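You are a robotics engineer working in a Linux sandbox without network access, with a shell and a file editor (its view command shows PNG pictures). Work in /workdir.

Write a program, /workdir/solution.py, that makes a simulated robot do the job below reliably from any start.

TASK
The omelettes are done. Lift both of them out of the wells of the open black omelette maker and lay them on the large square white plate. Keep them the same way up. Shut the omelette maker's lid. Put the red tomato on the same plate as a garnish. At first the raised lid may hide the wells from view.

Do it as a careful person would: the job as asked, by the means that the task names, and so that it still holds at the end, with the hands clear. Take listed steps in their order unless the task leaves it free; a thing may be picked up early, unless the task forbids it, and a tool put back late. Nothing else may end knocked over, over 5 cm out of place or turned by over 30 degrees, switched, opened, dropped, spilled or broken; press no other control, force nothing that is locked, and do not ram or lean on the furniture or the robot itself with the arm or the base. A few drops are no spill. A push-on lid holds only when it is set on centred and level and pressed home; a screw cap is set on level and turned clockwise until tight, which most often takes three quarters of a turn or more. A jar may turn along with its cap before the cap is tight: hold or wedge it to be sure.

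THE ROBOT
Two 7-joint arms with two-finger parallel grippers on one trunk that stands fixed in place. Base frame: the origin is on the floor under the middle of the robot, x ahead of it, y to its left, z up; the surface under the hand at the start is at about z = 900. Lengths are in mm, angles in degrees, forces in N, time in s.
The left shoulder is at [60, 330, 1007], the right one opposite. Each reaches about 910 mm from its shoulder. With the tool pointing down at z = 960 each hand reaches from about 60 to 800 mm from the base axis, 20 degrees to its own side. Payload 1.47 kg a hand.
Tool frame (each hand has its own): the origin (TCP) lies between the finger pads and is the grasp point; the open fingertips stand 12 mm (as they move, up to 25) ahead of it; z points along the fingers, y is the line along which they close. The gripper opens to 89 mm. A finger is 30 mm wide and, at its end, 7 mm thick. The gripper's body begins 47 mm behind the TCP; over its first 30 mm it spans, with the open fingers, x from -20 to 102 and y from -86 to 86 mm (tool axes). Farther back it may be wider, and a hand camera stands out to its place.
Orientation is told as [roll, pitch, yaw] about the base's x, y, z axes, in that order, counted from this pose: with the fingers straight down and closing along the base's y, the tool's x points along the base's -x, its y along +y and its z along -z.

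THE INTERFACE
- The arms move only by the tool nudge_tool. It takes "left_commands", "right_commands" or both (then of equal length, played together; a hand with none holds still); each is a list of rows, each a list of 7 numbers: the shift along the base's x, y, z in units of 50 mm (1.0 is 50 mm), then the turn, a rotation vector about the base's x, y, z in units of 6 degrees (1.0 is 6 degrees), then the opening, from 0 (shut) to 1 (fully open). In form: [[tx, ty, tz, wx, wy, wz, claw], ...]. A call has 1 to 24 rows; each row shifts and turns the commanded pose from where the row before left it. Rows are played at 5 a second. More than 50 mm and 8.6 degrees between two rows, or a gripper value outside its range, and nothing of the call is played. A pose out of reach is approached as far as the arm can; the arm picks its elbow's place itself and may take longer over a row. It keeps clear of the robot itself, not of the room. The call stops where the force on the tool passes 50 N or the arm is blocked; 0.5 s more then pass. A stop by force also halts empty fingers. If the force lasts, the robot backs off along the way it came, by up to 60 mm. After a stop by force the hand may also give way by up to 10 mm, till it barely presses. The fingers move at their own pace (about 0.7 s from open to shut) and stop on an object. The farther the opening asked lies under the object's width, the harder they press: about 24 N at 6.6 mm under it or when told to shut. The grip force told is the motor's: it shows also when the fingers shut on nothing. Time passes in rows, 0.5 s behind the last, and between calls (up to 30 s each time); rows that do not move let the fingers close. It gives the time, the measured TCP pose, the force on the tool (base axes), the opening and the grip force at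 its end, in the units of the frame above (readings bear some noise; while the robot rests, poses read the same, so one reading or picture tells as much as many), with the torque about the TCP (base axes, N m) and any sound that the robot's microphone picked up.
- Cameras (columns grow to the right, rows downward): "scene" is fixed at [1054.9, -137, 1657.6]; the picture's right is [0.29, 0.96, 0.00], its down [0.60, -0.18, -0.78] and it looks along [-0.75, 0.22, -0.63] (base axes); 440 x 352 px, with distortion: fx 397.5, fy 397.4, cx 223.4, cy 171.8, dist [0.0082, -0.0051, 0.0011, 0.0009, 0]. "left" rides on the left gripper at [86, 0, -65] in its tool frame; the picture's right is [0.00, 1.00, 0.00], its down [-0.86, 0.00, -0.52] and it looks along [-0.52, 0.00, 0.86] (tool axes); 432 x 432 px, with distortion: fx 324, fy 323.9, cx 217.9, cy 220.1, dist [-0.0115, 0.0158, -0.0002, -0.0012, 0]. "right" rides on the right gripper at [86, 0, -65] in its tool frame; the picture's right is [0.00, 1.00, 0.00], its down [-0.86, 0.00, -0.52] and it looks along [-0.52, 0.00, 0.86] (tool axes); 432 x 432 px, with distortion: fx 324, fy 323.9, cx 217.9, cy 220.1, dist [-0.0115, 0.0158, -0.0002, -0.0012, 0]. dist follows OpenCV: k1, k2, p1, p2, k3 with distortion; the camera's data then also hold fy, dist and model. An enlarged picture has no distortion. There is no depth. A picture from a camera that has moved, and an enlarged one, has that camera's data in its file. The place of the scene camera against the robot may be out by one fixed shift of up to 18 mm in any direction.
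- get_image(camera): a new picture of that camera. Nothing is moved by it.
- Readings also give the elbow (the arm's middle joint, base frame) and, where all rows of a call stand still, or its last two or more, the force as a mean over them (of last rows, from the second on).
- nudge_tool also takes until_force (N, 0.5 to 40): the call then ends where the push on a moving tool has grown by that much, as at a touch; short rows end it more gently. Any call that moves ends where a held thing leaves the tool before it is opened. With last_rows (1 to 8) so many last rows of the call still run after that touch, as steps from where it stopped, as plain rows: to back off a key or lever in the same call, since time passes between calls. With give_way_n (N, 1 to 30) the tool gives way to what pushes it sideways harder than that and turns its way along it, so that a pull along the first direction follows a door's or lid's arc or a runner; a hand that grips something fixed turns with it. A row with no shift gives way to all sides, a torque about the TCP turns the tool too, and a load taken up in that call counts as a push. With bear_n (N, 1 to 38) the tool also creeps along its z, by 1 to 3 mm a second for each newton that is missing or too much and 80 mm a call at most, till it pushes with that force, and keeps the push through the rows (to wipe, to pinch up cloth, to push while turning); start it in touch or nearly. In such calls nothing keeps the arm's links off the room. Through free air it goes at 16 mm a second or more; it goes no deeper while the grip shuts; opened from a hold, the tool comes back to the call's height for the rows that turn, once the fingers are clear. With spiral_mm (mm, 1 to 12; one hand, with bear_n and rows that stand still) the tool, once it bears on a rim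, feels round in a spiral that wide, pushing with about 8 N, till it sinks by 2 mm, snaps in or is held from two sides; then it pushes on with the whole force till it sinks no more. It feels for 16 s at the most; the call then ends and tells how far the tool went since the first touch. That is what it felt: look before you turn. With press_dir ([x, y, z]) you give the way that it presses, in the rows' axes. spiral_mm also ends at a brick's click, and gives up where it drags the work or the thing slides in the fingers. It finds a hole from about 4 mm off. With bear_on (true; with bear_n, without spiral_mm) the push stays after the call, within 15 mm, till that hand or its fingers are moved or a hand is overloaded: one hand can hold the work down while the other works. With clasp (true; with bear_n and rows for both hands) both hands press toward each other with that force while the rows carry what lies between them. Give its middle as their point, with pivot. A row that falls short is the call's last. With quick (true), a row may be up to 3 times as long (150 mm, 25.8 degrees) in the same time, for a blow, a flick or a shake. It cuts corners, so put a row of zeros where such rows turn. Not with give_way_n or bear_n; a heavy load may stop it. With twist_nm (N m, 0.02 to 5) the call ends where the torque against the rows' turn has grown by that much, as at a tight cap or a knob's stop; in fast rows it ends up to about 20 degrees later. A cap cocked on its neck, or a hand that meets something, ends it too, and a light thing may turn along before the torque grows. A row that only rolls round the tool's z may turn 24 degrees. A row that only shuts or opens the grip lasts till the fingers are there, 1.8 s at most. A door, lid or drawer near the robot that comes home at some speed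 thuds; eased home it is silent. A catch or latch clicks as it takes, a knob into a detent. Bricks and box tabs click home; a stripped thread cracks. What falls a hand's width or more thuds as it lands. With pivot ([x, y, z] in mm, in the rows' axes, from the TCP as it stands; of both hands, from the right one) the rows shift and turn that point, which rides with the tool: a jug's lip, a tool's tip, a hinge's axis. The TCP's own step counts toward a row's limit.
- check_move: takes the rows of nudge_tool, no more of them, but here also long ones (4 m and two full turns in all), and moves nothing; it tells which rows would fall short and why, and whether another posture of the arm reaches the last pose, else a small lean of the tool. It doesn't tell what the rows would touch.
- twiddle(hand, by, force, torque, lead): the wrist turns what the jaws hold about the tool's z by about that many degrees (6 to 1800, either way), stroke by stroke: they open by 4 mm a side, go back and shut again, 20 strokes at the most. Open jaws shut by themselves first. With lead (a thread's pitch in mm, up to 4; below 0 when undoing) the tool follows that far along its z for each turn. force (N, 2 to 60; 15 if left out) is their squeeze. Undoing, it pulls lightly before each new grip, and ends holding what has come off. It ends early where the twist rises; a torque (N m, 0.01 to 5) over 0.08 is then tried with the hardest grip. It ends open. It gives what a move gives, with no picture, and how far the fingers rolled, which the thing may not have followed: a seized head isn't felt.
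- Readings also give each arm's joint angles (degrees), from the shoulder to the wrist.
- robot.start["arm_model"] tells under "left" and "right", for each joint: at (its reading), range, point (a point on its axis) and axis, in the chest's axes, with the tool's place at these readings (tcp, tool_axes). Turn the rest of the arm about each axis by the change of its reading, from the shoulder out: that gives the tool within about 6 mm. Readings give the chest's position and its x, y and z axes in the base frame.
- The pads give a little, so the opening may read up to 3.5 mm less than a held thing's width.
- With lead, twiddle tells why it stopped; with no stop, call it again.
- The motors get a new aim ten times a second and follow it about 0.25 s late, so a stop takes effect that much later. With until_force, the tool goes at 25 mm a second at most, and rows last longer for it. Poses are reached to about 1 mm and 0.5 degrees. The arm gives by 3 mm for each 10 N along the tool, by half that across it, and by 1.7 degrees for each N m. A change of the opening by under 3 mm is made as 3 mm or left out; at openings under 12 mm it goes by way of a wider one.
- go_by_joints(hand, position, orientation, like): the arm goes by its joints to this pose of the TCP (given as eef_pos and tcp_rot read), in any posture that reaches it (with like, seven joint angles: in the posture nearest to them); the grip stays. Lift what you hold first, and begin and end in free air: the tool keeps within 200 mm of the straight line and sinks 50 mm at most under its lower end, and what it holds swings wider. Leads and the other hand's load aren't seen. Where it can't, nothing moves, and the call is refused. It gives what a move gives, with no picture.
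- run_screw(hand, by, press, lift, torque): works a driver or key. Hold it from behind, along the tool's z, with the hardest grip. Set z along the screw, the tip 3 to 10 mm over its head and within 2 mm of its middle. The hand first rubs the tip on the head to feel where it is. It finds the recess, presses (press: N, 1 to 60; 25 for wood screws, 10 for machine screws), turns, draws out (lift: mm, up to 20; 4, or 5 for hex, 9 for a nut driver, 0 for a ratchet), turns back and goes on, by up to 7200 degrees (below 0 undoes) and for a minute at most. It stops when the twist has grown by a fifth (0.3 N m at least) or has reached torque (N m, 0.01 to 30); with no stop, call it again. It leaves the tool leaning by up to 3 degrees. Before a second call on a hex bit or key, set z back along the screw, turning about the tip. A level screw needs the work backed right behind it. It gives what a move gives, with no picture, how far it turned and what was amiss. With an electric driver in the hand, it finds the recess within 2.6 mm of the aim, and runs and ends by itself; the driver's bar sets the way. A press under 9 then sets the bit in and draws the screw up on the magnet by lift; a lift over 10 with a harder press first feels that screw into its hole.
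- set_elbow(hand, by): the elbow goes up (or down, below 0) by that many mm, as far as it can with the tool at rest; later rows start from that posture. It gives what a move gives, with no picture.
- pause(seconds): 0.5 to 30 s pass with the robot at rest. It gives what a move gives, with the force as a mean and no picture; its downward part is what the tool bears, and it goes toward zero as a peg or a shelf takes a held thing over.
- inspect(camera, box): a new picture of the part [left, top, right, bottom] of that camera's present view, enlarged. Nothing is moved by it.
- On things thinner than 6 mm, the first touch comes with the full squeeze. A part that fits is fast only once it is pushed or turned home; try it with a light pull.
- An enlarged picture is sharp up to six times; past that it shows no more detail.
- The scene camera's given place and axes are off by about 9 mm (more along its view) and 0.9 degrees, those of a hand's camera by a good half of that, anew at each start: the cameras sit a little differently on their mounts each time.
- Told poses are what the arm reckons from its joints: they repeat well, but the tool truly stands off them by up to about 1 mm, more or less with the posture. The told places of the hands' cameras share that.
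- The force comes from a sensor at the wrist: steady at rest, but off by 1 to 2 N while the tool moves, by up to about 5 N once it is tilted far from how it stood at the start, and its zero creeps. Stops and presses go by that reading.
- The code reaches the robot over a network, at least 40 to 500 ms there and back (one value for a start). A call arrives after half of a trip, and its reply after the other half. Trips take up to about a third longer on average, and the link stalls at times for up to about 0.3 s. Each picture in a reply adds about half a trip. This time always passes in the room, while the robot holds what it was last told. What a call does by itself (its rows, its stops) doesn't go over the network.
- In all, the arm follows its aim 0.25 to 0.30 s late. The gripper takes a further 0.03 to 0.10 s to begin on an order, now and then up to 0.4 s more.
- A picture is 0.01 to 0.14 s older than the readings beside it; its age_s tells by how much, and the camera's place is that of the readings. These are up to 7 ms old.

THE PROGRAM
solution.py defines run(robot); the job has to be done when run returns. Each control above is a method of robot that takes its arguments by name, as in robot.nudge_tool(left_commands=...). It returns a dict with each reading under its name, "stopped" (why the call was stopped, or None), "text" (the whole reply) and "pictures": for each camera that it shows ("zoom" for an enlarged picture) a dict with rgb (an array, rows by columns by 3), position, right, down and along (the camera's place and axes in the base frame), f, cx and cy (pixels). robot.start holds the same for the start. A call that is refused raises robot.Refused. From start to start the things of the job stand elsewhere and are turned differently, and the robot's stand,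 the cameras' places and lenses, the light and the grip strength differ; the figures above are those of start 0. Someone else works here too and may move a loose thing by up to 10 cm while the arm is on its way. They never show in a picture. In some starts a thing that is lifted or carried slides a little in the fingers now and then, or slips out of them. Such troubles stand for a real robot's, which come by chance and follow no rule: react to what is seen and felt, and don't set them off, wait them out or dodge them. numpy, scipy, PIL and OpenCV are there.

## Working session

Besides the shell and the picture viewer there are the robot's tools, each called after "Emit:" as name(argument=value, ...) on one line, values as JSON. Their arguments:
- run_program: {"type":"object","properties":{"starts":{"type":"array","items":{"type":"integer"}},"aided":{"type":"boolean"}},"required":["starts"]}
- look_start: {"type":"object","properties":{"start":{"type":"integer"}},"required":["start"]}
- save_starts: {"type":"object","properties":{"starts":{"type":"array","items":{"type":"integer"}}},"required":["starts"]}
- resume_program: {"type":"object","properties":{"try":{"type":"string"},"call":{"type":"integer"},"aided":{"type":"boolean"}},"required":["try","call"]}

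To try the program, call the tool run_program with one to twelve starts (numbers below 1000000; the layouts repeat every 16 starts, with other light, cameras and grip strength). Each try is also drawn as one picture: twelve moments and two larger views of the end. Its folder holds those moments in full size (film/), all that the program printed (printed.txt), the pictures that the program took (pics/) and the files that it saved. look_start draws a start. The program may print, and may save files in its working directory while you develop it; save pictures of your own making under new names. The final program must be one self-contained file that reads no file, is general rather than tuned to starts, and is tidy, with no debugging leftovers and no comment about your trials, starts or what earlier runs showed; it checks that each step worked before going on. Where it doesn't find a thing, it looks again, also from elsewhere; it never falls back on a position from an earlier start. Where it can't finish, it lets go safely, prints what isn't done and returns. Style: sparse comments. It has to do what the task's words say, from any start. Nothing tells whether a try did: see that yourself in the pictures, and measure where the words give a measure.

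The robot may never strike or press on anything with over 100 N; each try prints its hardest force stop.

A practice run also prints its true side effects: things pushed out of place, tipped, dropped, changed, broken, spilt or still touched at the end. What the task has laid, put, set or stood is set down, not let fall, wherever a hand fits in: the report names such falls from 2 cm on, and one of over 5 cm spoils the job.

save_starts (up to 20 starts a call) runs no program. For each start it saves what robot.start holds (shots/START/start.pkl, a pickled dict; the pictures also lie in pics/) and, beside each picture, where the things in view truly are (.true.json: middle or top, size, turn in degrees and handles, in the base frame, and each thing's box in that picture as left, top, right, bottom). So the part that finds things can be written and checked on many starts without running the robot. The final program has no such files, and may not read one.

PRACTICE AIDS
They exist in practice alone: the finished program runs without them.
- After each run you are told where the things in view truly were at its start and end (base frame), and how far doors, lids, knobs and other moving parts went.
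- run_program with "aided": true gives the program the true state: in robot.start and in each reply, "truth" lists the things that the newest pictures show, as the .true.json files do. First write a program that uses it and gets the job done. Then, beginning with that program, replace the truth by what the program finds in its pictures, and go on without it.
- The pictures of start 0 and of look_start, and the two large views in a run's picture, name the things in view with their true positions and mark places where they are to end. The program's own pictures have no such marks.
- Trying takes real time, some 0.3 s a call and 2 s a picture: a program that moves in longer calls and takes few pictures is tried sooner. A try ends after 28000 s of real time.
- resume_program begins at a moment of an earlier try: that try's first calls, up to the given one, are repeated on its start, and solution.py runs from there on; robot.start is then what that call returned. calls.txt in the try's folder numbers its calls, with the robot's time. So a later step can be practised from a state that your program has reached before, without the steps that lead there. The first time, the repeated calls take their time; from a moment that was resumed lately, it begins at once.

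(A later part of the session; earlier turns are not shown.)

View /workdir/dev/sheet_scene.png

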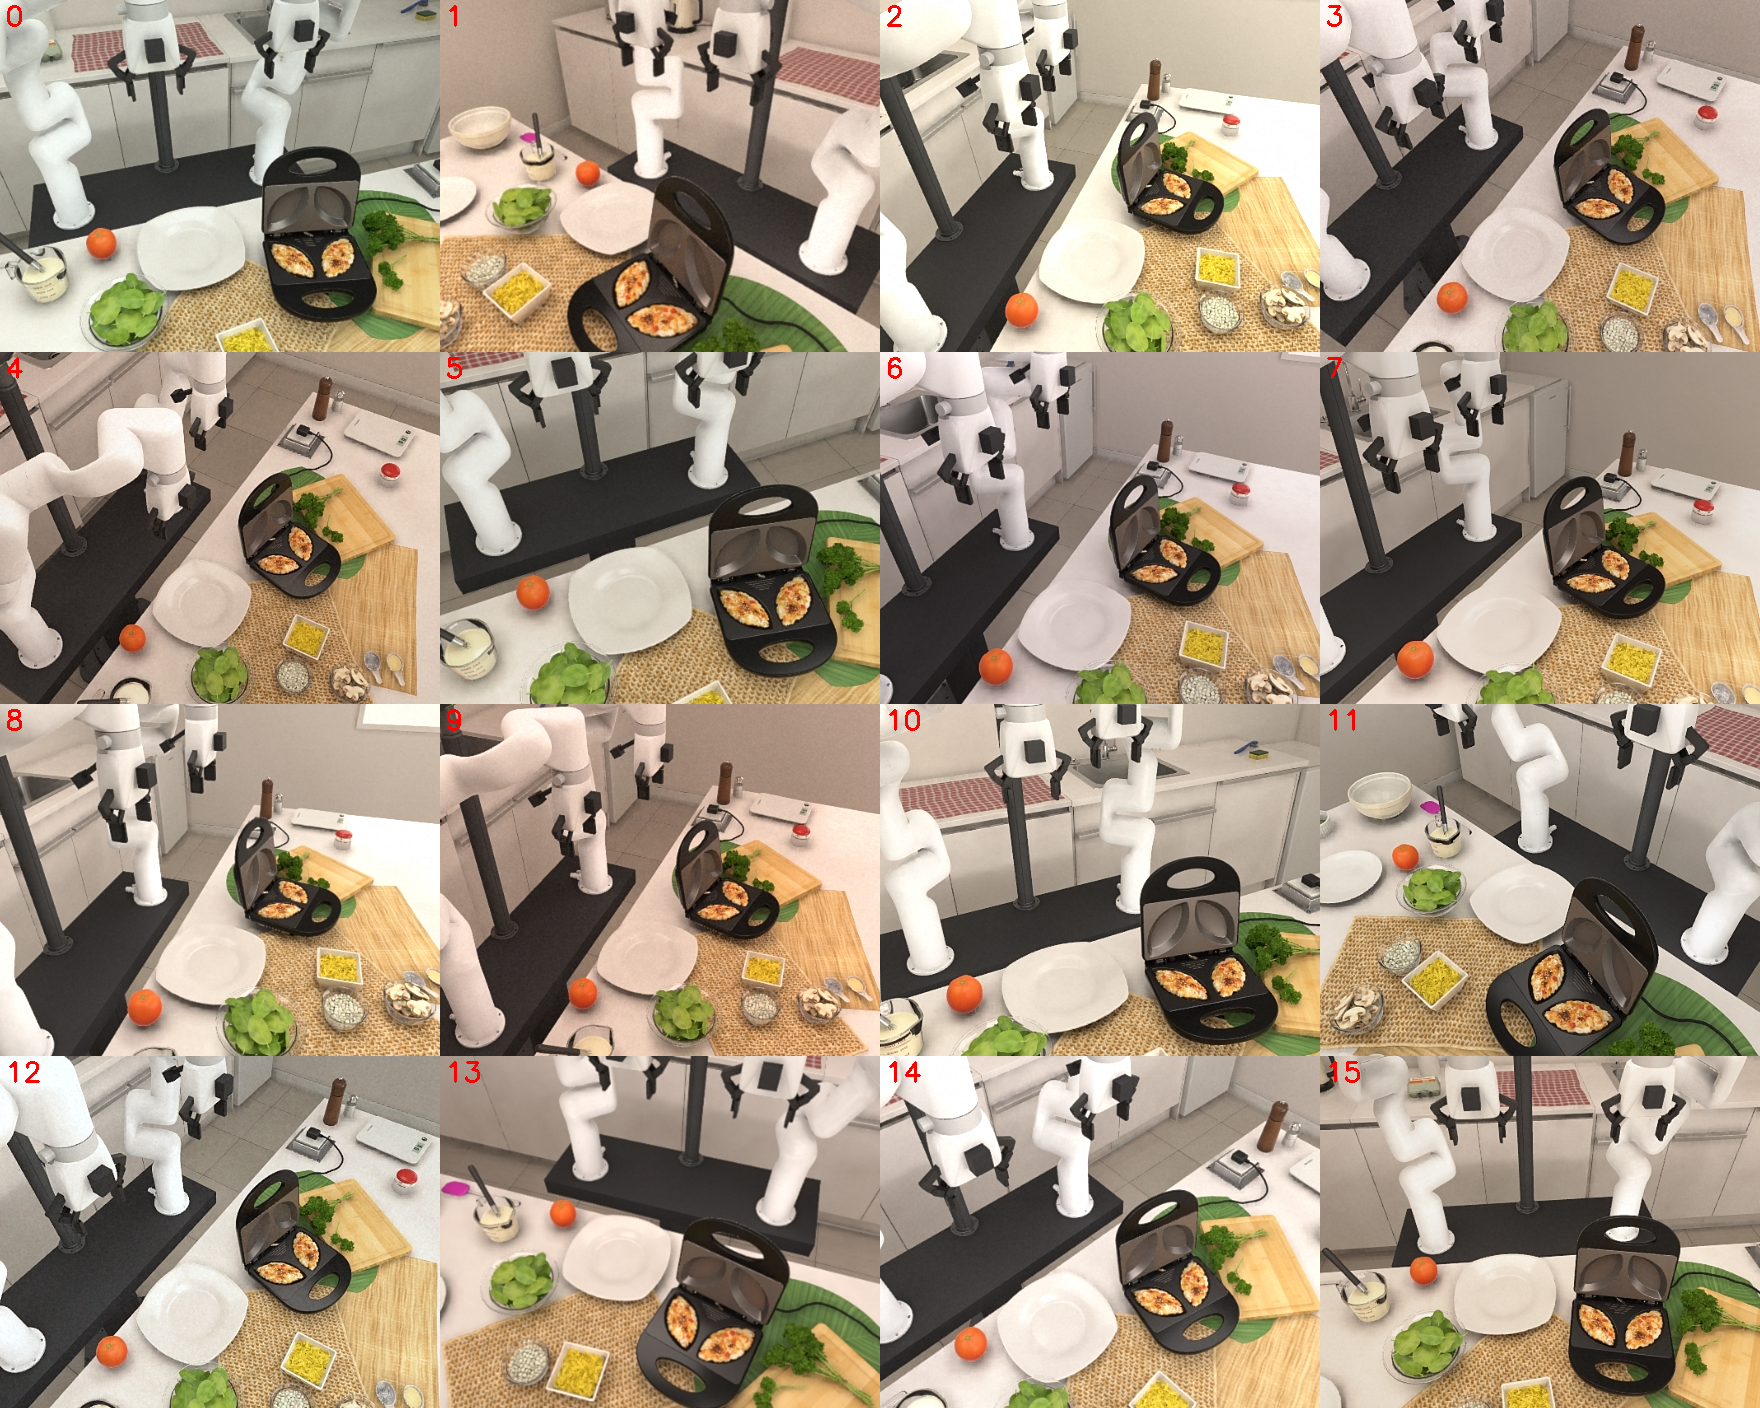

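View /workdir/dev/sheet_right.png

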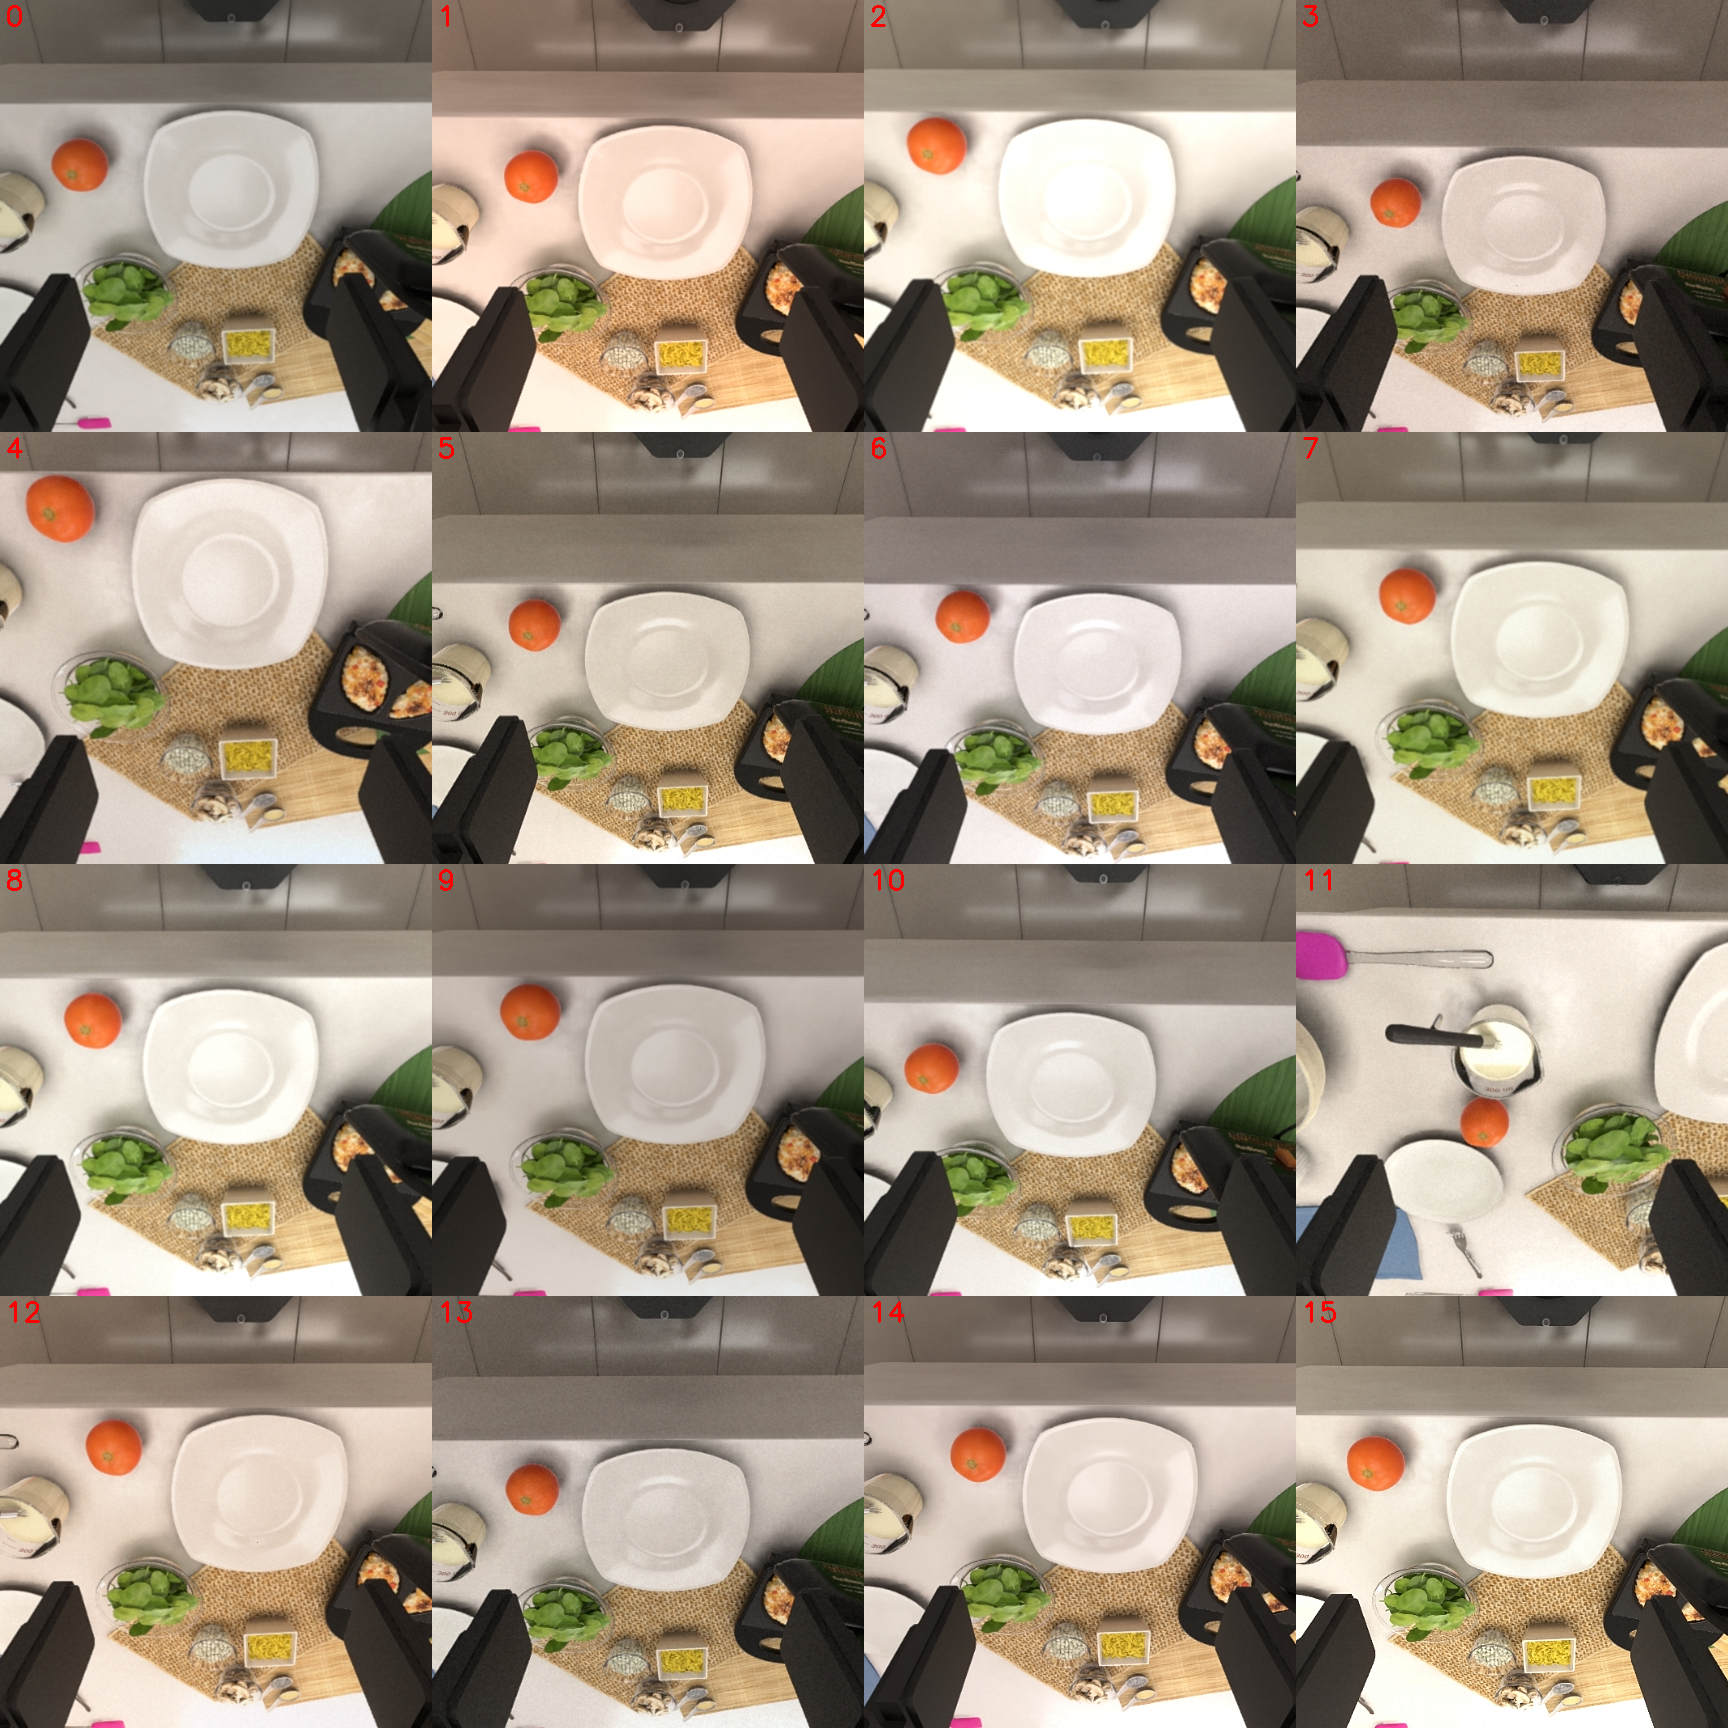

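View /workdir/dev/sheet_left.png

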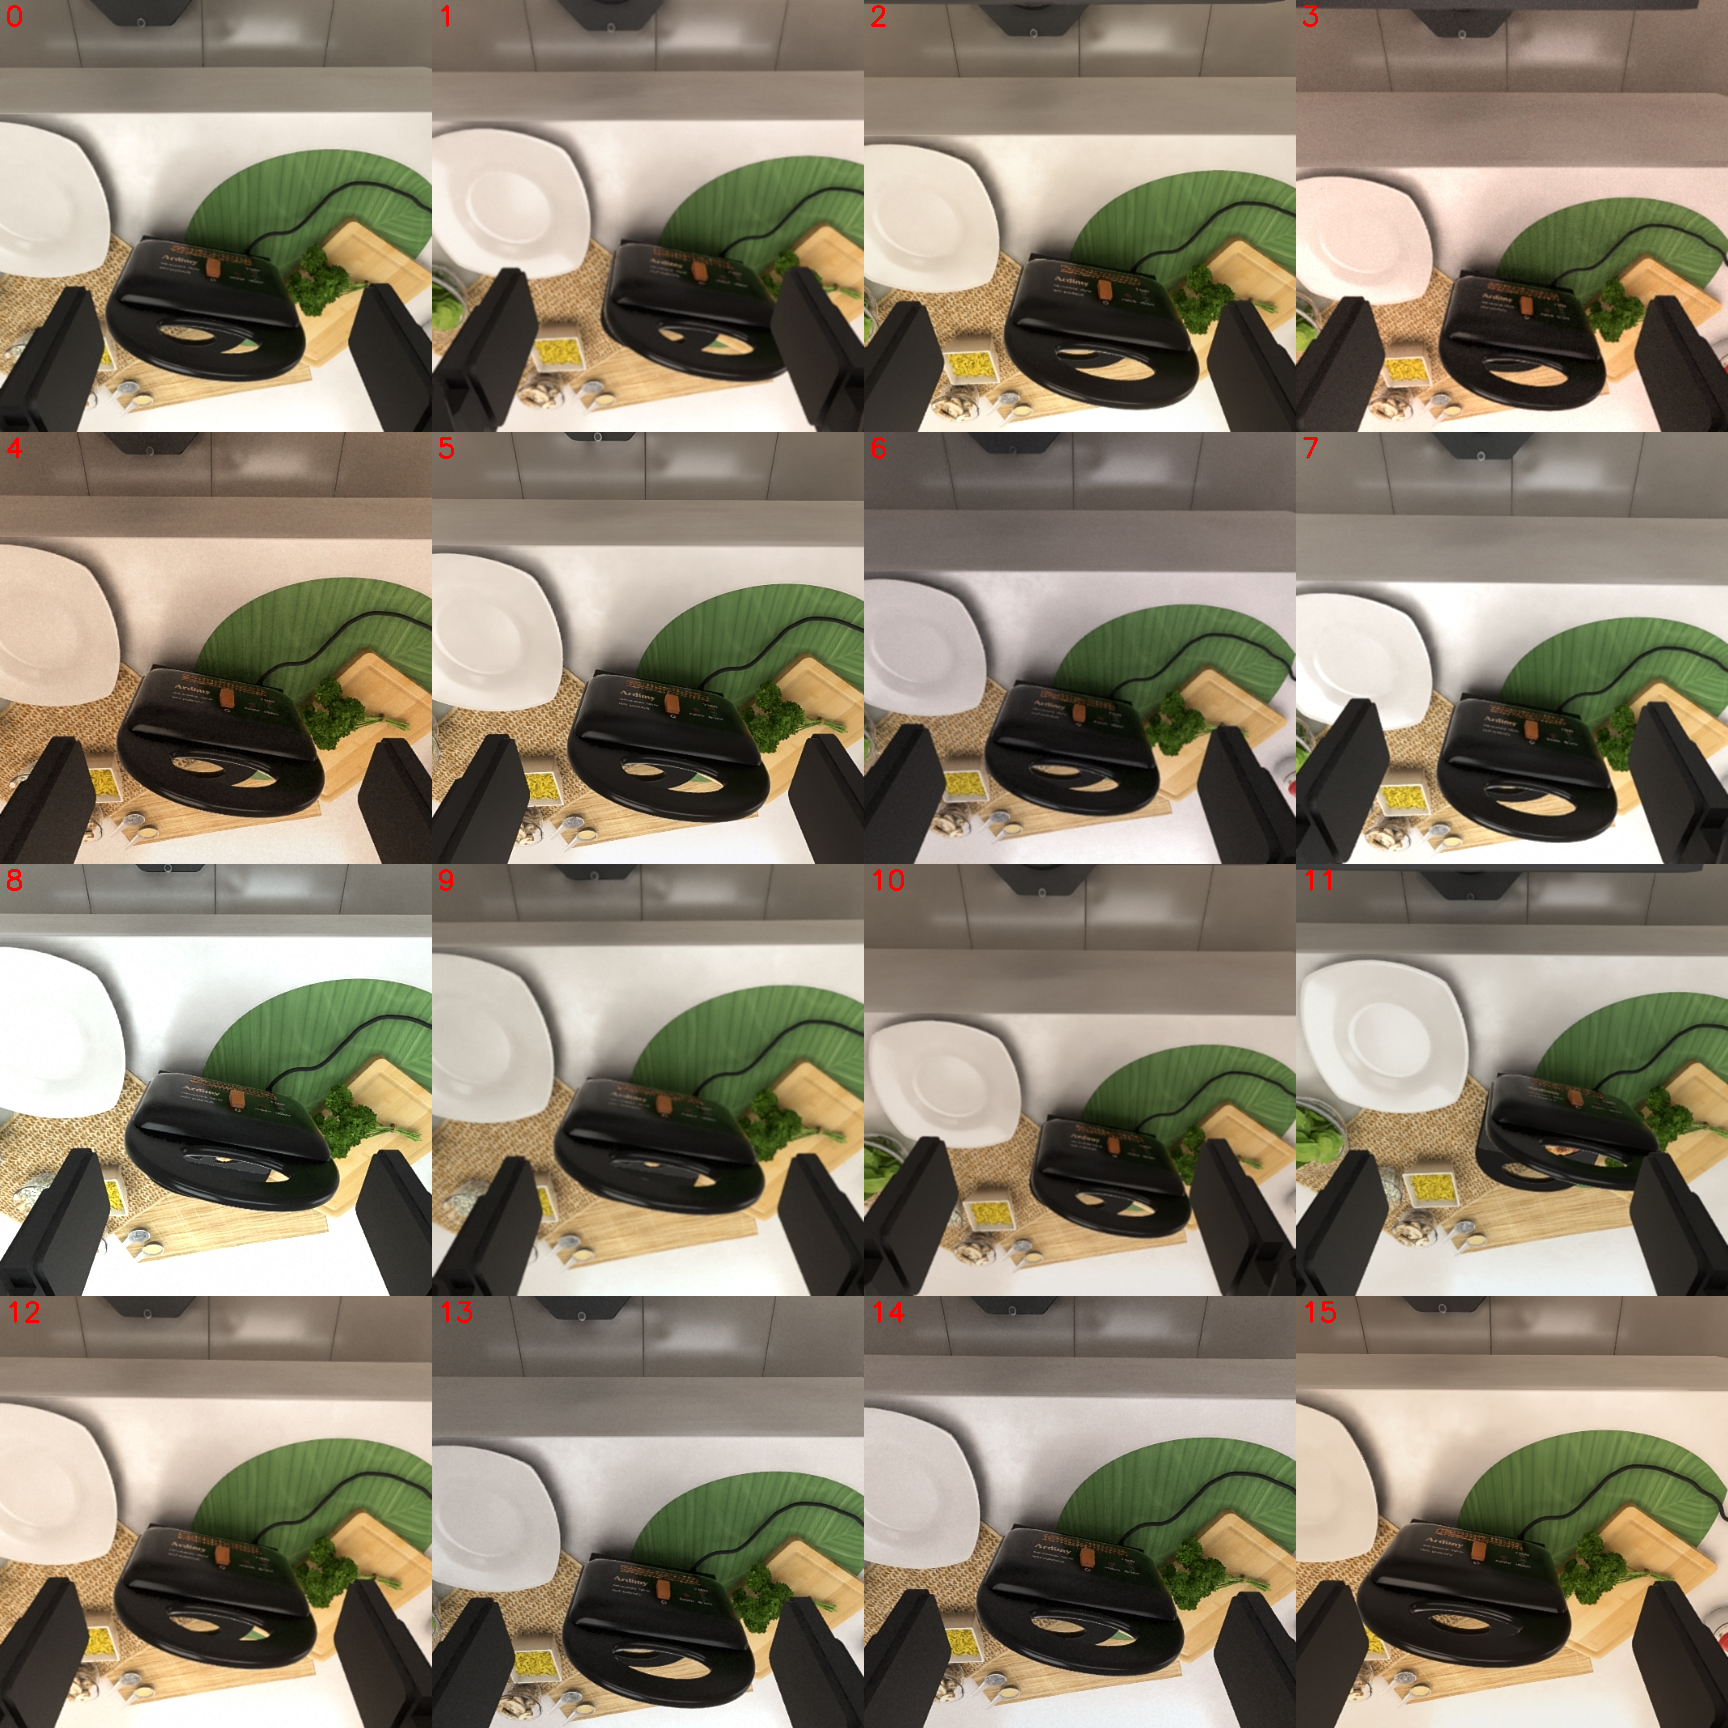

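```bash
cd /workdir; cat > dev/lib.py <<'E'
import math, pickle
import numpy as np, cv2
from scipy.spatial.transform import Rotation as Rot

DOWN = np.diag([-1.0, 1.0, -1.0])
def rot(axis, deg):
    axis = np.asarray(axis, float)
    return Rot.from_rotvec(axis / np.linalg.norm(axis) * math.radians(deg)).as_matrix()
def tool(yaw, lean=0.0):
    """lean>0: the wrist leans toward the camera side."""
    return rot([0, 0, 1], yaw) @ DOWN @ rot([0, 1, 0], -lean)
def rpy(R):
    return Rot.from_matrix(R @ DOWN).as_euler('xyz', degrees=True).tolist()

class Hand:
    def __init__(s, bot, side):
        s.bot, s.side = bot, side
        s.claw = min(1.0, s.width / 89)
    def __getattr__(s, k):
        r = s.bot.last
        if k == 'p': return np.array(r[s.side + '_eef_pos'], float)
        if k == 'R': return Rot.from_euler('xyz', r[s.side + '_tcp_rot'], degrees=True).as_matrix() @ DOWN
        if k == 'width': return r[s.side + '_width']
        if k == 'grip': return r[s.side + '_grip_force']
        if k == 'force': return np.array(r[s.side + '_wrist_force'])
        if k == 'q': return np.array(r[s.side + '_joint angles'])
        raise AttributeError(k)
    def rows(s, way, step=35, turn=7):
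        p, R, out = s.p, s.R, []
        for q, Q in way:
            q = p if q is None else np.asarray(q, float)
            Q = R if Q is None else Q
            w = np.degrees(Rot.from_matrix(Q @ R.T).as_rotvec())
            n = max(1, math.ceil(max(np.linalg.norm(q - p) / step, np.linalg.norm(w) / turn)))
            out += [[*((q - p) / n / 50), *(w / n / 6), s.claw]] * n
            p, R = q, Q
        return [[float(x) for x in r] for r in out]
    def play(s, rows, **kw):
        for i in range(0, len(rows), 24):
            r = s.bot.call('nudge_tool', **{s.side + '_commands': rows[i:i + 24]}, **kw)
            if r['stopped']: break
        return r
    def move(s, p=None, R=None, step=35, turn=7, **kw):
        return s.play(s.rows([(p, R)], step, turn), **kw)
    def path(s, way, step=35, turn=7, **kw):
        return s.play(s.rows(way, step, turn), **kw)
    def jaws(s, mm, n=1):
        s.claw = float(np.clip(mm / 89, 0, 1))
        return s.play([[0, 0, 0, 0, 0, 0, s.claw]] * n)
    def say(s, tag=''):
        r = s.bot.last
        print(tag, 't', r['clock'], 'p', s.p, 'rot', r[s.side + '_tcp_rot'], 'F', s.force, 'T', r[s.side + '_torque'], 'w', s.width, 'g', s.grip, 'stop', r['stopped'])

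class Bot:
    def __init__(s, robot):
        s.robot, s.last, s.pics = robot, robot.start, {}
        s.left, s.right = Hand(s, 'left'), Hand(s, 'right')
    def call(s, name, **kw):
        r = getattr(s.robot, name)(**kw)
        if 'left_eef_pos' in r: s.last = r
        return r
    def pic(s, cam, name, box=None):
        if box is None:
            r = s.robot.get_image(camera=cam); p = r['pictures'][cam]
        else:
            r = s.robot.inspect(camera=cam, box=[int(b) for b in box]); p = r['pictures']['zoom']
        p = dict(p); p['truth'] = r.get('truth'); p['state'] = {k: v for k, v in s.last.items() if k not in ('pictures', 'text', 'truth', 'arm_model')}
        s.pics[name] = p
        pickle.dump(s.pics, open('pics.pkl', 'wb'))
        return p
E
cat > dev/mk.sh <<'E'
#!/bin/bash
cat /workdir/dev/lib.py "$1" > /workdir/solution.py
E
chmod +x dev/mk.sh
cat > dev/e1.py <<'E'

def run(robot):
    b = Bot(robot); L, Rr = b.left, b.right
    r = Rr.move([330, -260, 1266]); Rr.say('park')
    print(r['text'], list(r.keys()), list(r['pictures']))
    L.path([([400, 230, 1290], tool(80)), ([540, 220, 1270], tool(167))]); L.say('over'); print(L.q)
    b.pic('left', 'a')
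    L.move([640, 200, 1200], tool(167, 0)); L.say('2'); print(L.q)
    b.pic('left', 'b')
    L.move([620, 205, 1090], tool(167, 10)); L.say('3'); print(L.q, b.last['left_elbow'])
    p = b.pic('left', 'c')
    b.pic('left', 'cz', [66, 100, 366, 400])
    b.pic('scene', 'sz', [250, 215, 380, 325])
    b.pic('scene', 's')
    print(p['truth'])
E
dev/mk.sh dev/e1.py
```

```text
(no output)
```

Emit:
run_program(starts=[0], aided=true)

```text
start 0: the program ran to its end; ended at 17 s after 11 calls; force stops 0; side effects: none; picture: runs/002_start0/film.png
truly, at the start (base frame, mm): omelette middle [575.0, 162.0, 948.0]; square dinner plate middle [446.0, -34.0, 915.0], turned 89.0 degrees; omelette middle [598.0, 262.0, 948.0]; omelette maker lid middle [489.0, 234.0, 1038.0], turned to 99.0 degrees (shut 0.0, open 99.0); tomato middle [389.0, -233.0, 934.0]; omelette maker switch middle [469.0, 238.0, 1032.0], turned to -11.0 degrees (shut -11.0, open 11.0); spinach leaf middle [546.0, -177.0, 979.0], turned -167.0 degrees; spinach leaf middle [559.0, -184.0, 975.0], turned -8.0 degrees; spinach leaf middle [564.0, -185.0, 970.0], turned -38.0 degrees; spinach leaf middle [554.0, -203.0, 968.0], turned -20.0 degrees; spinach leaf middle [553.0, -179.0, 954.0], turned 68.0 degrees; spinach leaf middle [571.0, -215.0, 984.0], turned 131.0 degrees; spinach leaf middle [595.0, -179.0, 988.0], turned -95.0 degrees; spinach leaf middle [578.0, -153.0, 958.0], turned -119.0 degrees; spinach leaf middle [588.0, -189.0, 978.0], turned -87.0 degrees; spinach leaf middle [599.0, -159.0, 971.0], turned 100.0 degrees
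truly, at the end (base frame, mm): omelette middle [575.0, 162.0, 948.0]; square dinner plate middle [446.0, -34.0, 915.0], turned 89.0 degrees; omelette middle [598.0, 262.0, 948.0]; omelette maker lid middle [489.0, 234.0, 1038.0], turned to 99.0 degrees (shut 0.0, open 99.0); tomato middle [389.0, -233.0, 934.0]; omelette maker middle [620.0, 204.0, 933.0], turned 77.0 degrees; parsley sprig middle [661.0, 375.0, 941.0], turned 92.0 degrees; parsley bunch middle [565.0, 443.0, 962.0], turned 90.0 degrees; leaf-shaped mat middle [545.0, 409.0, 901.0], its own corners [[761.0, 250.0, 902.0], [696.0, 491.0, 901.0], [455.0, 595.0, 901.0], [424.0, 244.0, 901.0]], 100% lying open; flat woven place mat middle [821.0, 199.0, 901.0], its own corners [[1030.0, 25.0, 901.0], [904.0, 457.0, 901.0], [614.0, 372.0, 901.0], [740.0, -60.0, 901.0]], 100% lying open; square cheese bowl middle [735.0, 3.0, 930.0], turned 94.0 degrees; bamboo chopping board middle [653.0, 450.0, 911.0], turned 145.0 degrees; crocheted raffia mat middle [720.0, -36.0, 902.0], its own corners [[995.0, -98.0, 902.0], [686.0, 243.0, 903.0], [450.0, 29.0, 902.0], [745.0, -299.0, 902.0]], 100% lying open; small whisk middle [427.0, -379.0, 982.0], turned 91.0 degrees; measuring jug middle [447.0, -365.0, 941.0], turned -112.0 degrees; mushroom slice middle [852.0, -34.0, 945.0], turned 52.0 degrees
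truly, parts that move: omelette maker lid turns from 0 (shut) to 99 (open) degrees: 99 at the start, 99 to 99 on the way, 99 at the end; omelette maker switch turns from -11 (shut) to 11 (open) degrees: -11 at the start, -11 to -11 on the way, -11 at the end
89.0, 234.0, 1038.0], 'handles': [[475.0, 236.0, 1156.0]], 'moves': 'turns', 'axis': [-0.22, -0.97, -0.01], 'pivot': [518.0, 228.0, 954.0], 'now': 99.0, 'shut_open': [0.0, 99.0]}, {'name': 'tomato', 'centre': [389.0, -233.0, 934.0], 'corners': [[356.0, -227.0, 938.0], [382.0, -266.0, 938.0], [423.0, -235.0, 934.0], [396.0, -200.0, 938.0]], 'top_z': 967.0}, {'name': 'omelette maker', 'centre': [620.0, 204.0, 933.0], 'size': [215.0, 227.0, 58.0], 'yaw': 77.0, 'tilt': 2, 'foot_top_z': [899.0, 966.0]}, {'name': 'parsley sprig', 'centre': [661.0, 375.0, 941.0], 'size': [92.0, 75.0, 38.0], 'yaw': 92.0, 'tilt': 20, 'foot_top_z': [902.0, 979.0]}, {'name': 'parsley bunch', 'centre': [565.0, 443.0, 962.0], 'size': [216.0, 107.0, 89.0], 'yaw': 90.0, 'tilt': 2, 'foot_top_z': [915.0, 1008.0]}, {'name': 'leaf-shaped mat', 'centre': [545.0, 409.0, 901.0], 'corners': [[384.0, 310.0, 901.0], [663.0, 214.0, 907.0], [777.0, 381.0, 902.0], [455.0, 595.0, 901.0]], 'top_z': 907.0, 'own_corners': [[761.0, 250.0, 902.0], [696.0, 491.0, 901.0], [455.0, 595.0, 901.0], [424.0, 244.0, 901.0]], 'lies_open': 1.0}, {'name': 'flat woven place mat', 'centre': [821.0, 199.0, 901.0], 'corners': [[614.0, 372.0, 901.0], [740.0, -60.0, 901.0], [1030.0, 25.0, 901.0], [904.0, 457.0, 901.0]], 'top_z': 901.0, 'own_corners': [[1030.0, 25.0, 901.0], [904.0, 457.0, 901.0], [614.0, 372.0, 901.0], [740.0, -60.0, 901.0]], 'lies_open': 1.0}, {'name': 'square cheese bowl', 'centre': [735.0, 3.0, 930.0], 'size': [95.0, 95.0, 50.0], 'yaw': 94.0, 'tilt': 0, 'foot_top_z':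 [905.0, 955.0]}, {'name': 'bamboo chopping board', 'centre': [653.0, 450.0, 911.0], 'size': [298.0, 212.0, 18.0], 'yaw': 145.0, 'tilt': 0, 'foot_top_z': [901.0, 921.0]}, {'name': 'crocheted raffia mat', 'centre': [720.0, -36.0, 902.0], 'corners': [[450.0, 29.0, 902.0], [758.0, -313.0, 902.0], [995.0, -98.0, 902.0], [686.0, 243.0, 903.0]], 'top_z': 904.0, 'own_corners': [[995.0, -98.0, 902.0], [686.0, 243.0, 903.0], [450.0, 29.0, 902.0], [745.0, -299.0, 902.0]], 'lies_open': 1.0}, {'name': 'small whisk', 'centre': [427.0, -379.0, 982.0], 'size': [33.0, 31.0, 197.0], 'yaw': 91.0, 'tilt': 43, 'foot_top_z': [894.0, 1069.0]}, {'name': 'measuring jug', 'centre': [447.0, -365.0, 941.0], 'size': [137.0, 97.0, 82.0], 'yaw': -112.0, 'tilt': 0, 'foot_top_z': [900.0, 982.0], 'handles': [[423.0, -423.0, 952.0]]}, {'name': 'mushroom slice', 'centre': [852.0, -34.0, 945.0], 'size': [41.0, 24.0, 6.0], 'yaw': 52.0, 'tilt': 18, 'foot_top_z': [936.0, 953.0]}]
```

```bash
cd /workdir; ls -R runs/002_start0 | head -50; cut -c1-400 runs/002_start0/printed.txt | head -40; cat runs/002_start0/calls.txt | cut -c1-200
cat > dev/show.py <<'E'
import sys,pickle,cv2,numpy as np,glob
d=sorted(glob.glob(f'/workdir/runs/{int(sys.argv[1]):03d}_*'))[0]
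P=pickle.load(open(glob.glob(d+'/**/pics.pkl',recursive=True)[0],'rb'))
names=sys.argv[3:] or list(P); H=int(sys.argv[2])
ims=[]
for n in names:
    im=P[n]['rgb'][:,:,::-1]
    im=cv2.resize(im,(int(im.shape[1]*H/im.shape[0]),H),interpolation=cv2.INTER_AREA if H<im.shape[0] else cv2.INTER_CUBIC)
    im=np.ascontiguousarray(im); cv2.putText(im,n,(3,16),0,0.55,(0,0,255),2); ims.append(im)
rows=[[]]
for im in ims:
    if sum(i.shape[1] for i in rows[-1])+im.shape[1]>1400: rows.append([])
    rows[-1].append(im)
rows=[np.hstack(r) for r in rows]; W=max(r.shape[1] for r in rows)
cv2.imwrite('/workdir/dev/v.png',np.vstack([np.pad(r,((0,0),(0,W-r.shape[1]),(0,0))) for r in rows]))
print({n:P[n]['rgb'].shape for n in names})
E
python3 dev/show.py 2 432
```

```text
runs/002_start0:
calls.txt
film
film.png
pics
pics.pkl
printed.txt
solution.py

runs/002_start0/film:
00_0s.png
01_0s.png
02_9s.png
03_9s.png
04_9s.png
05_14s.png
06_14s.png
07_17s.png
08_17s.png
09_17s.png
10_17s.png
11_17s.png

runs/002_start0/pics:
000_left.json
000_left.png
000_right.json
000_right.png
000_scene.json
000_scene.png
005_left.json
005_left.png
007_left.json
007_left.png
010_left.json
010_left.png
011_zoom.json
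011_zoom.png
012_zoom.json
012_zoom.png
013_scene.json
013_scene.png
park t 2.7 p [ 330.  -259.6 1265.9] rot [0.0, -0.1, 0.0] F [ 0.  -0.1  0.1] T [0.02, 0.0, 0.0] w 88.9 g 0.2 stop None
clock: 2.7
left_eef_pos: [305.6, 244.5, 1265.8]
left_tcp_rot: [-0.2, 0.0, 0.1]
left_wrist_force: [0.0, 0.0, 0.1]
left_torque: [0.0, 0.0, 0.0]
left_width: 88.9
left_grip_force: 0.0
left_joint angles: [67.1, -32.7, -23.6, 90.4, -14.2, 119.2, -140.1]
left_elbow: [34.0, 447.0, 1278.9]
right_eef_pos: [330.0, -259.6, 1265.9]
right_tcp_rot: [0.0, -0.1, 0.0]
right_wrist_force: [0.0, -0.1, 0.1]
right_torque: [0.02, 0.0, 0.0]
right_width: 88.9
right_grip_force: 0.2
right_joint angles: [34.2, -25.2, -11.2, 88.9, -5.3, 115.8, -158.4]
right_elbow: [0.9, -382.1, 1293.9]
right joints allow a turn about the tool's z of: [360.0, -20.0]
chest position: [0.0, -0.2, 1007.1]
chest axes: [[1.0, 0.0, 0.0], [0.0, 1.0, 0.0], [0.0, 0.0, 1.0]] ['stopped', 'text', 'clock', 'left_eef_pos', 'left_tcp_rot', 'left_wrist_force', 'left_torque', 'left_width', 'left_grip_force', 'left_joint angles', 'left_elbow', 'right_eef_pos', 'right_tcp_rot', 'right_wrist_force', 'right_torque', 'right_width', 'right_grip_force', 'right_joint angles', 'right_elbow', "right joints allow a turn ab
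over t 9.7 p [ 525.3  221.5 1270.8] rot [-0.2, 0.3, 157.9] F [ 0.  -0.1  0. ] T [0.02, 0.0, -0.01] w 88.9 g 0.2 stop None
[ 21.1  31.  -31.2  19.2  20.7 131.3 -14.3]
2 t 11.6 p [ 537.   219.  1261.4] rot [0.1, 0.4, 159.1] F [ 0.5 -0.3 -0.3] T [0.04, 0.07, -0.01] w 88.9 g 0.1 stop None
[ 21.2  28.6 -23.7  25.6  14.1 126.7 -12.2]
3 t 14.3 p [ 618.6  205.4 1091.7] rot [-0.1, -9.9, 166.6] F [-0.3  0.   0.2] T [-0.02, -0.05, -0.01] w 88.9 g 0.0 stop None
[ 23.1  37.9 -23.2  43.   13.  110.9  -6.5] [269.0, 263.0, 1208.1]
[{'name': 'omelette', 'centre': [575.0, 162.0, 948.0], 'corners': [[526.0, 143.0, 950.0], [576.0, 131.0, 947.0], [624.0, 183.0, 944.0], [573.0, 194.0, 948.0]], 'top_z': 961.0}, {'name': 'square dinner plate', 'centre': [446.0, -34.0, 915.0], 'size': [248.0, 248.0, 26.0], 'yaw': 89.0, 'tilt': 2, 'foot_top_z': [897.0, 934.0]}, {'name': 'omelette', 'centre': [598.0, 262.0, 948.0], 'corners': [[557.0,
1 2.7 s nudge_tool
2 8.6 s nudge_tool
3 9.7 s nudge_tool
4 10.1 s get_image
5 11.6 s nudge_tool
6 11.9 s get_image
7 14.3 s nudge_tool
8 14.7 s get_image
9 15.3 s inspect
10 15.9 s inspect
11 16.5 s get_image
{'a': (432, 432, 3), 'b': (432, 432, 3), 'c': (432, 432, 3), 'cz': (432, 432, 3), 'sz': (351, 440, 3), 's': (352, 440, 3)}
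```

View /workdir/dev/v.png

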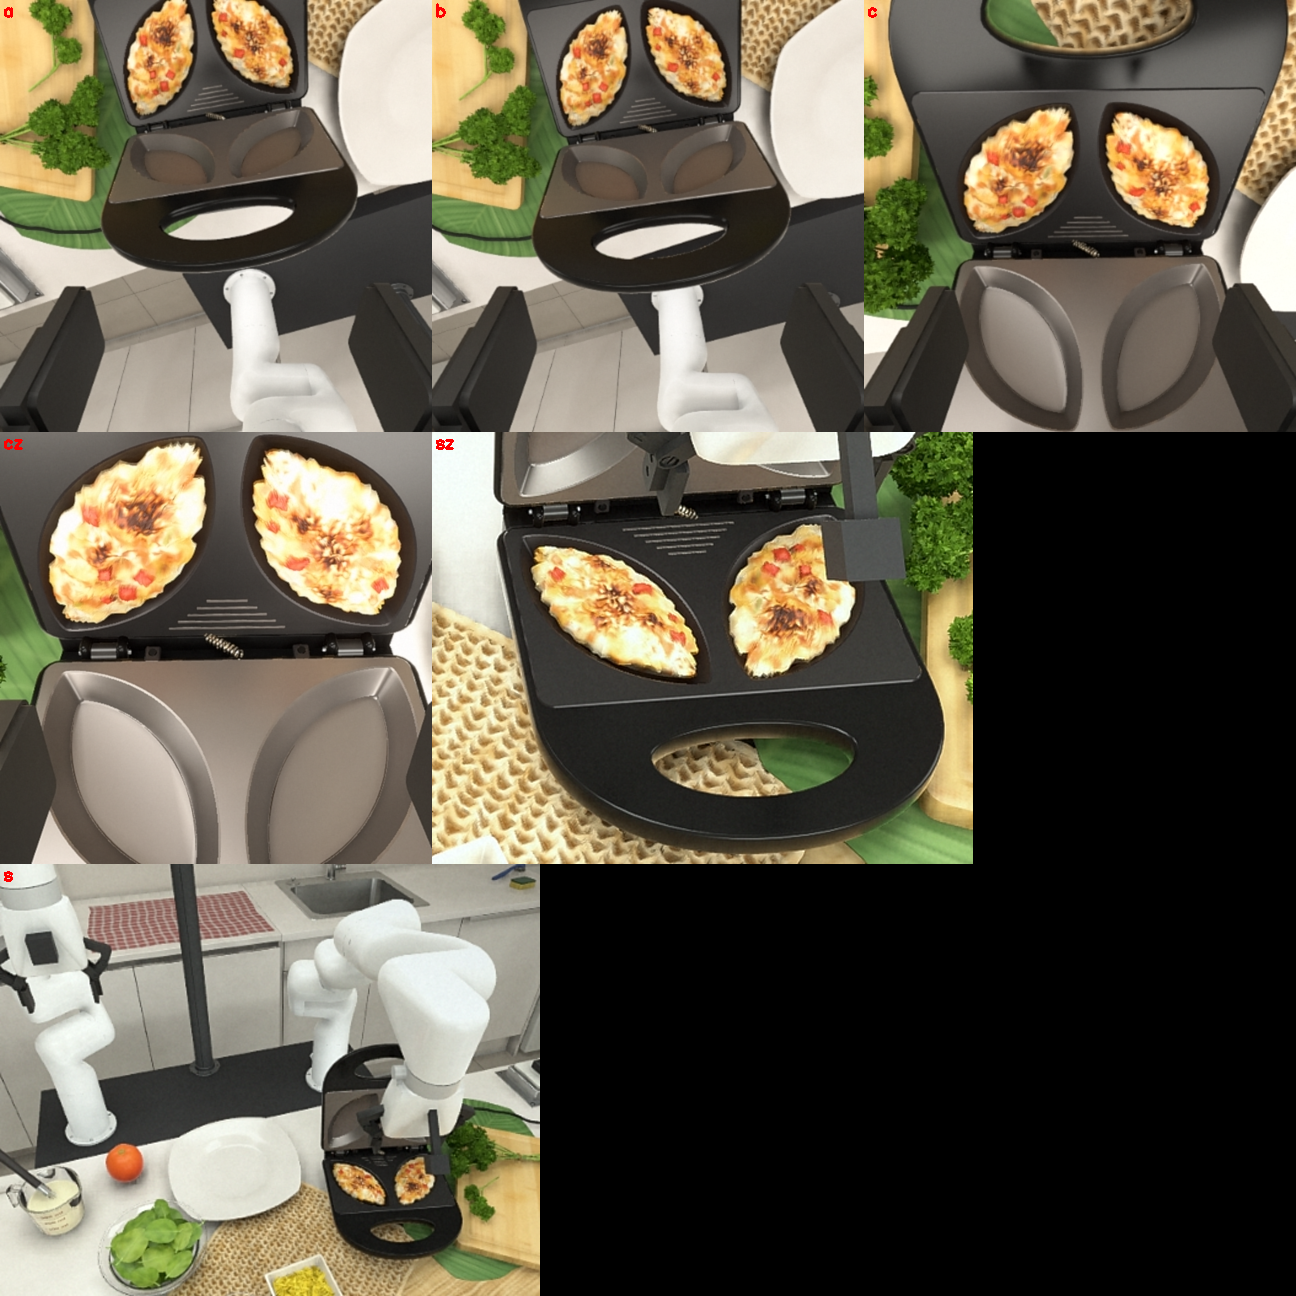

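```bash
cd /workdir; cat > dev/geo.py <<'E'
import numpy as np, cv2, pickle, glob, math
def load(n):
    d=sorted(glob.glob(f'/workdir/runs/{int(n):03d}_*'))[0]
    return pickle.load(open(d+'/pics.pkl','rb'))
def project(p,X):
    X=np.asarray(X,float)-p['position']
    z=X@p['along']; x=X@p['right']/z; y=X@p['down']/z
    d=p.get('dist')
    if d is not None:
        k1,k2,p1,p2,k3=d; r=x*x+y*y; k=1+r*(k1+r*(k2+r*k3))
        x,y=x*k+2*p1*x*y+p2*(r+2*x*x), y*k+p1*(r+2*y*y)+2*p2*x*y
    return np.stack([p['cx']+p['f']*x,p['cy']+p.get('fy',p['f'])*y],-1)
def rays(p,uv):
    uv=np.asarray(uv,float).reshape(-1,1,2)
    K=np.array([[p['f'],0,p['cx']],[0,p.get('fy',p['f']),p['cy']],[0,0,1]])
    d=p.get('dist'); n=cv2.undistortPoints(uv,K,None if d is None else np.asarray(d,float))[:,0]
    return n[:,:1]*p['right']+n[:,1:]*p['down']+p['along']
def onz(p,uv,z):
    r=rays(p,uv); return p['position']+r*((z-p['position'][2])/r[:,2:])
def ortho(p,o,ex,ey,w,h,s):
    g=np.stack(np.meshgrid(np.arange(int(w*s))/s,np.arange(int(h*s))/s),-1)
    X=np.asarray(o)+g[...,:1]*ex+g[...,1:]*ey
    m=project(p,X).astype(np.float32)
    return cv2.remap(p['rgb'],m[...,0],m[...,1],cv2.INTER_CUBIC)
def tri(obs):
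    A=np.zeros((3,3));b=np.zeros(3)
    for p,uv in obs:
        r=rays(p,uv)[0]; r/=np.linalg.norm(r); M=np.eye(3)-np.outer(r,r); A+=M;b+=M@p['position']
    return np.linalg.solve(A,b)
E
cat > dev/t1.py <<'E'
from geo import *
P=load(2)
print({k:v for k,v in P['cz'].items() if k not in('rgb','truth','state')})
a=math.radians(-12.8); u=np.array([math.cos(a),math.sin(a),0]); v=np.array([-u[1],u[0],0]); piv=np.array([518,228,953.])
ims=[]
for n in ['c','sz']:
    im=ortho(P[n],piv-10*u-120*v,v,u,240,150,4)[:,:,::-1].copy()
    for k in range(-120,121,20): cv2.line(im,((k+120)*4,0),((k+120)*4,600),(255,255,0),1); cv2.putText(im,str(k),((k+120)*4+2,12),0,.4,(0,255,255))
    for k in range(0,141,20): cv2.line(im,(0,(k+10)*4),(960,(k+10)*4),(255,255,0),1); cv2.putText(im,str(k),(2,(k+10)*4-2),0,.4,(0,255,255))
    ims.append((255*(im/255.)**0.6).astype(np.uint8))
cv2.imwrite('v.png',np.vstack(ims))
E
cd dev; python3 t1.py
```

```text
{'position': array([ 713.8,  183.9, 1138.6]), 'right': array([-0.2294, -0.9733, -0.0034]), 'down': array([-0.7342,  0.1707,  0.6571]), 'along': array([-0.639 ,  0.1532, -0.7538]), 'f': 465.0, 'cx': 218.2, 'cy': 172.8, 'age_s': 0.032}
```

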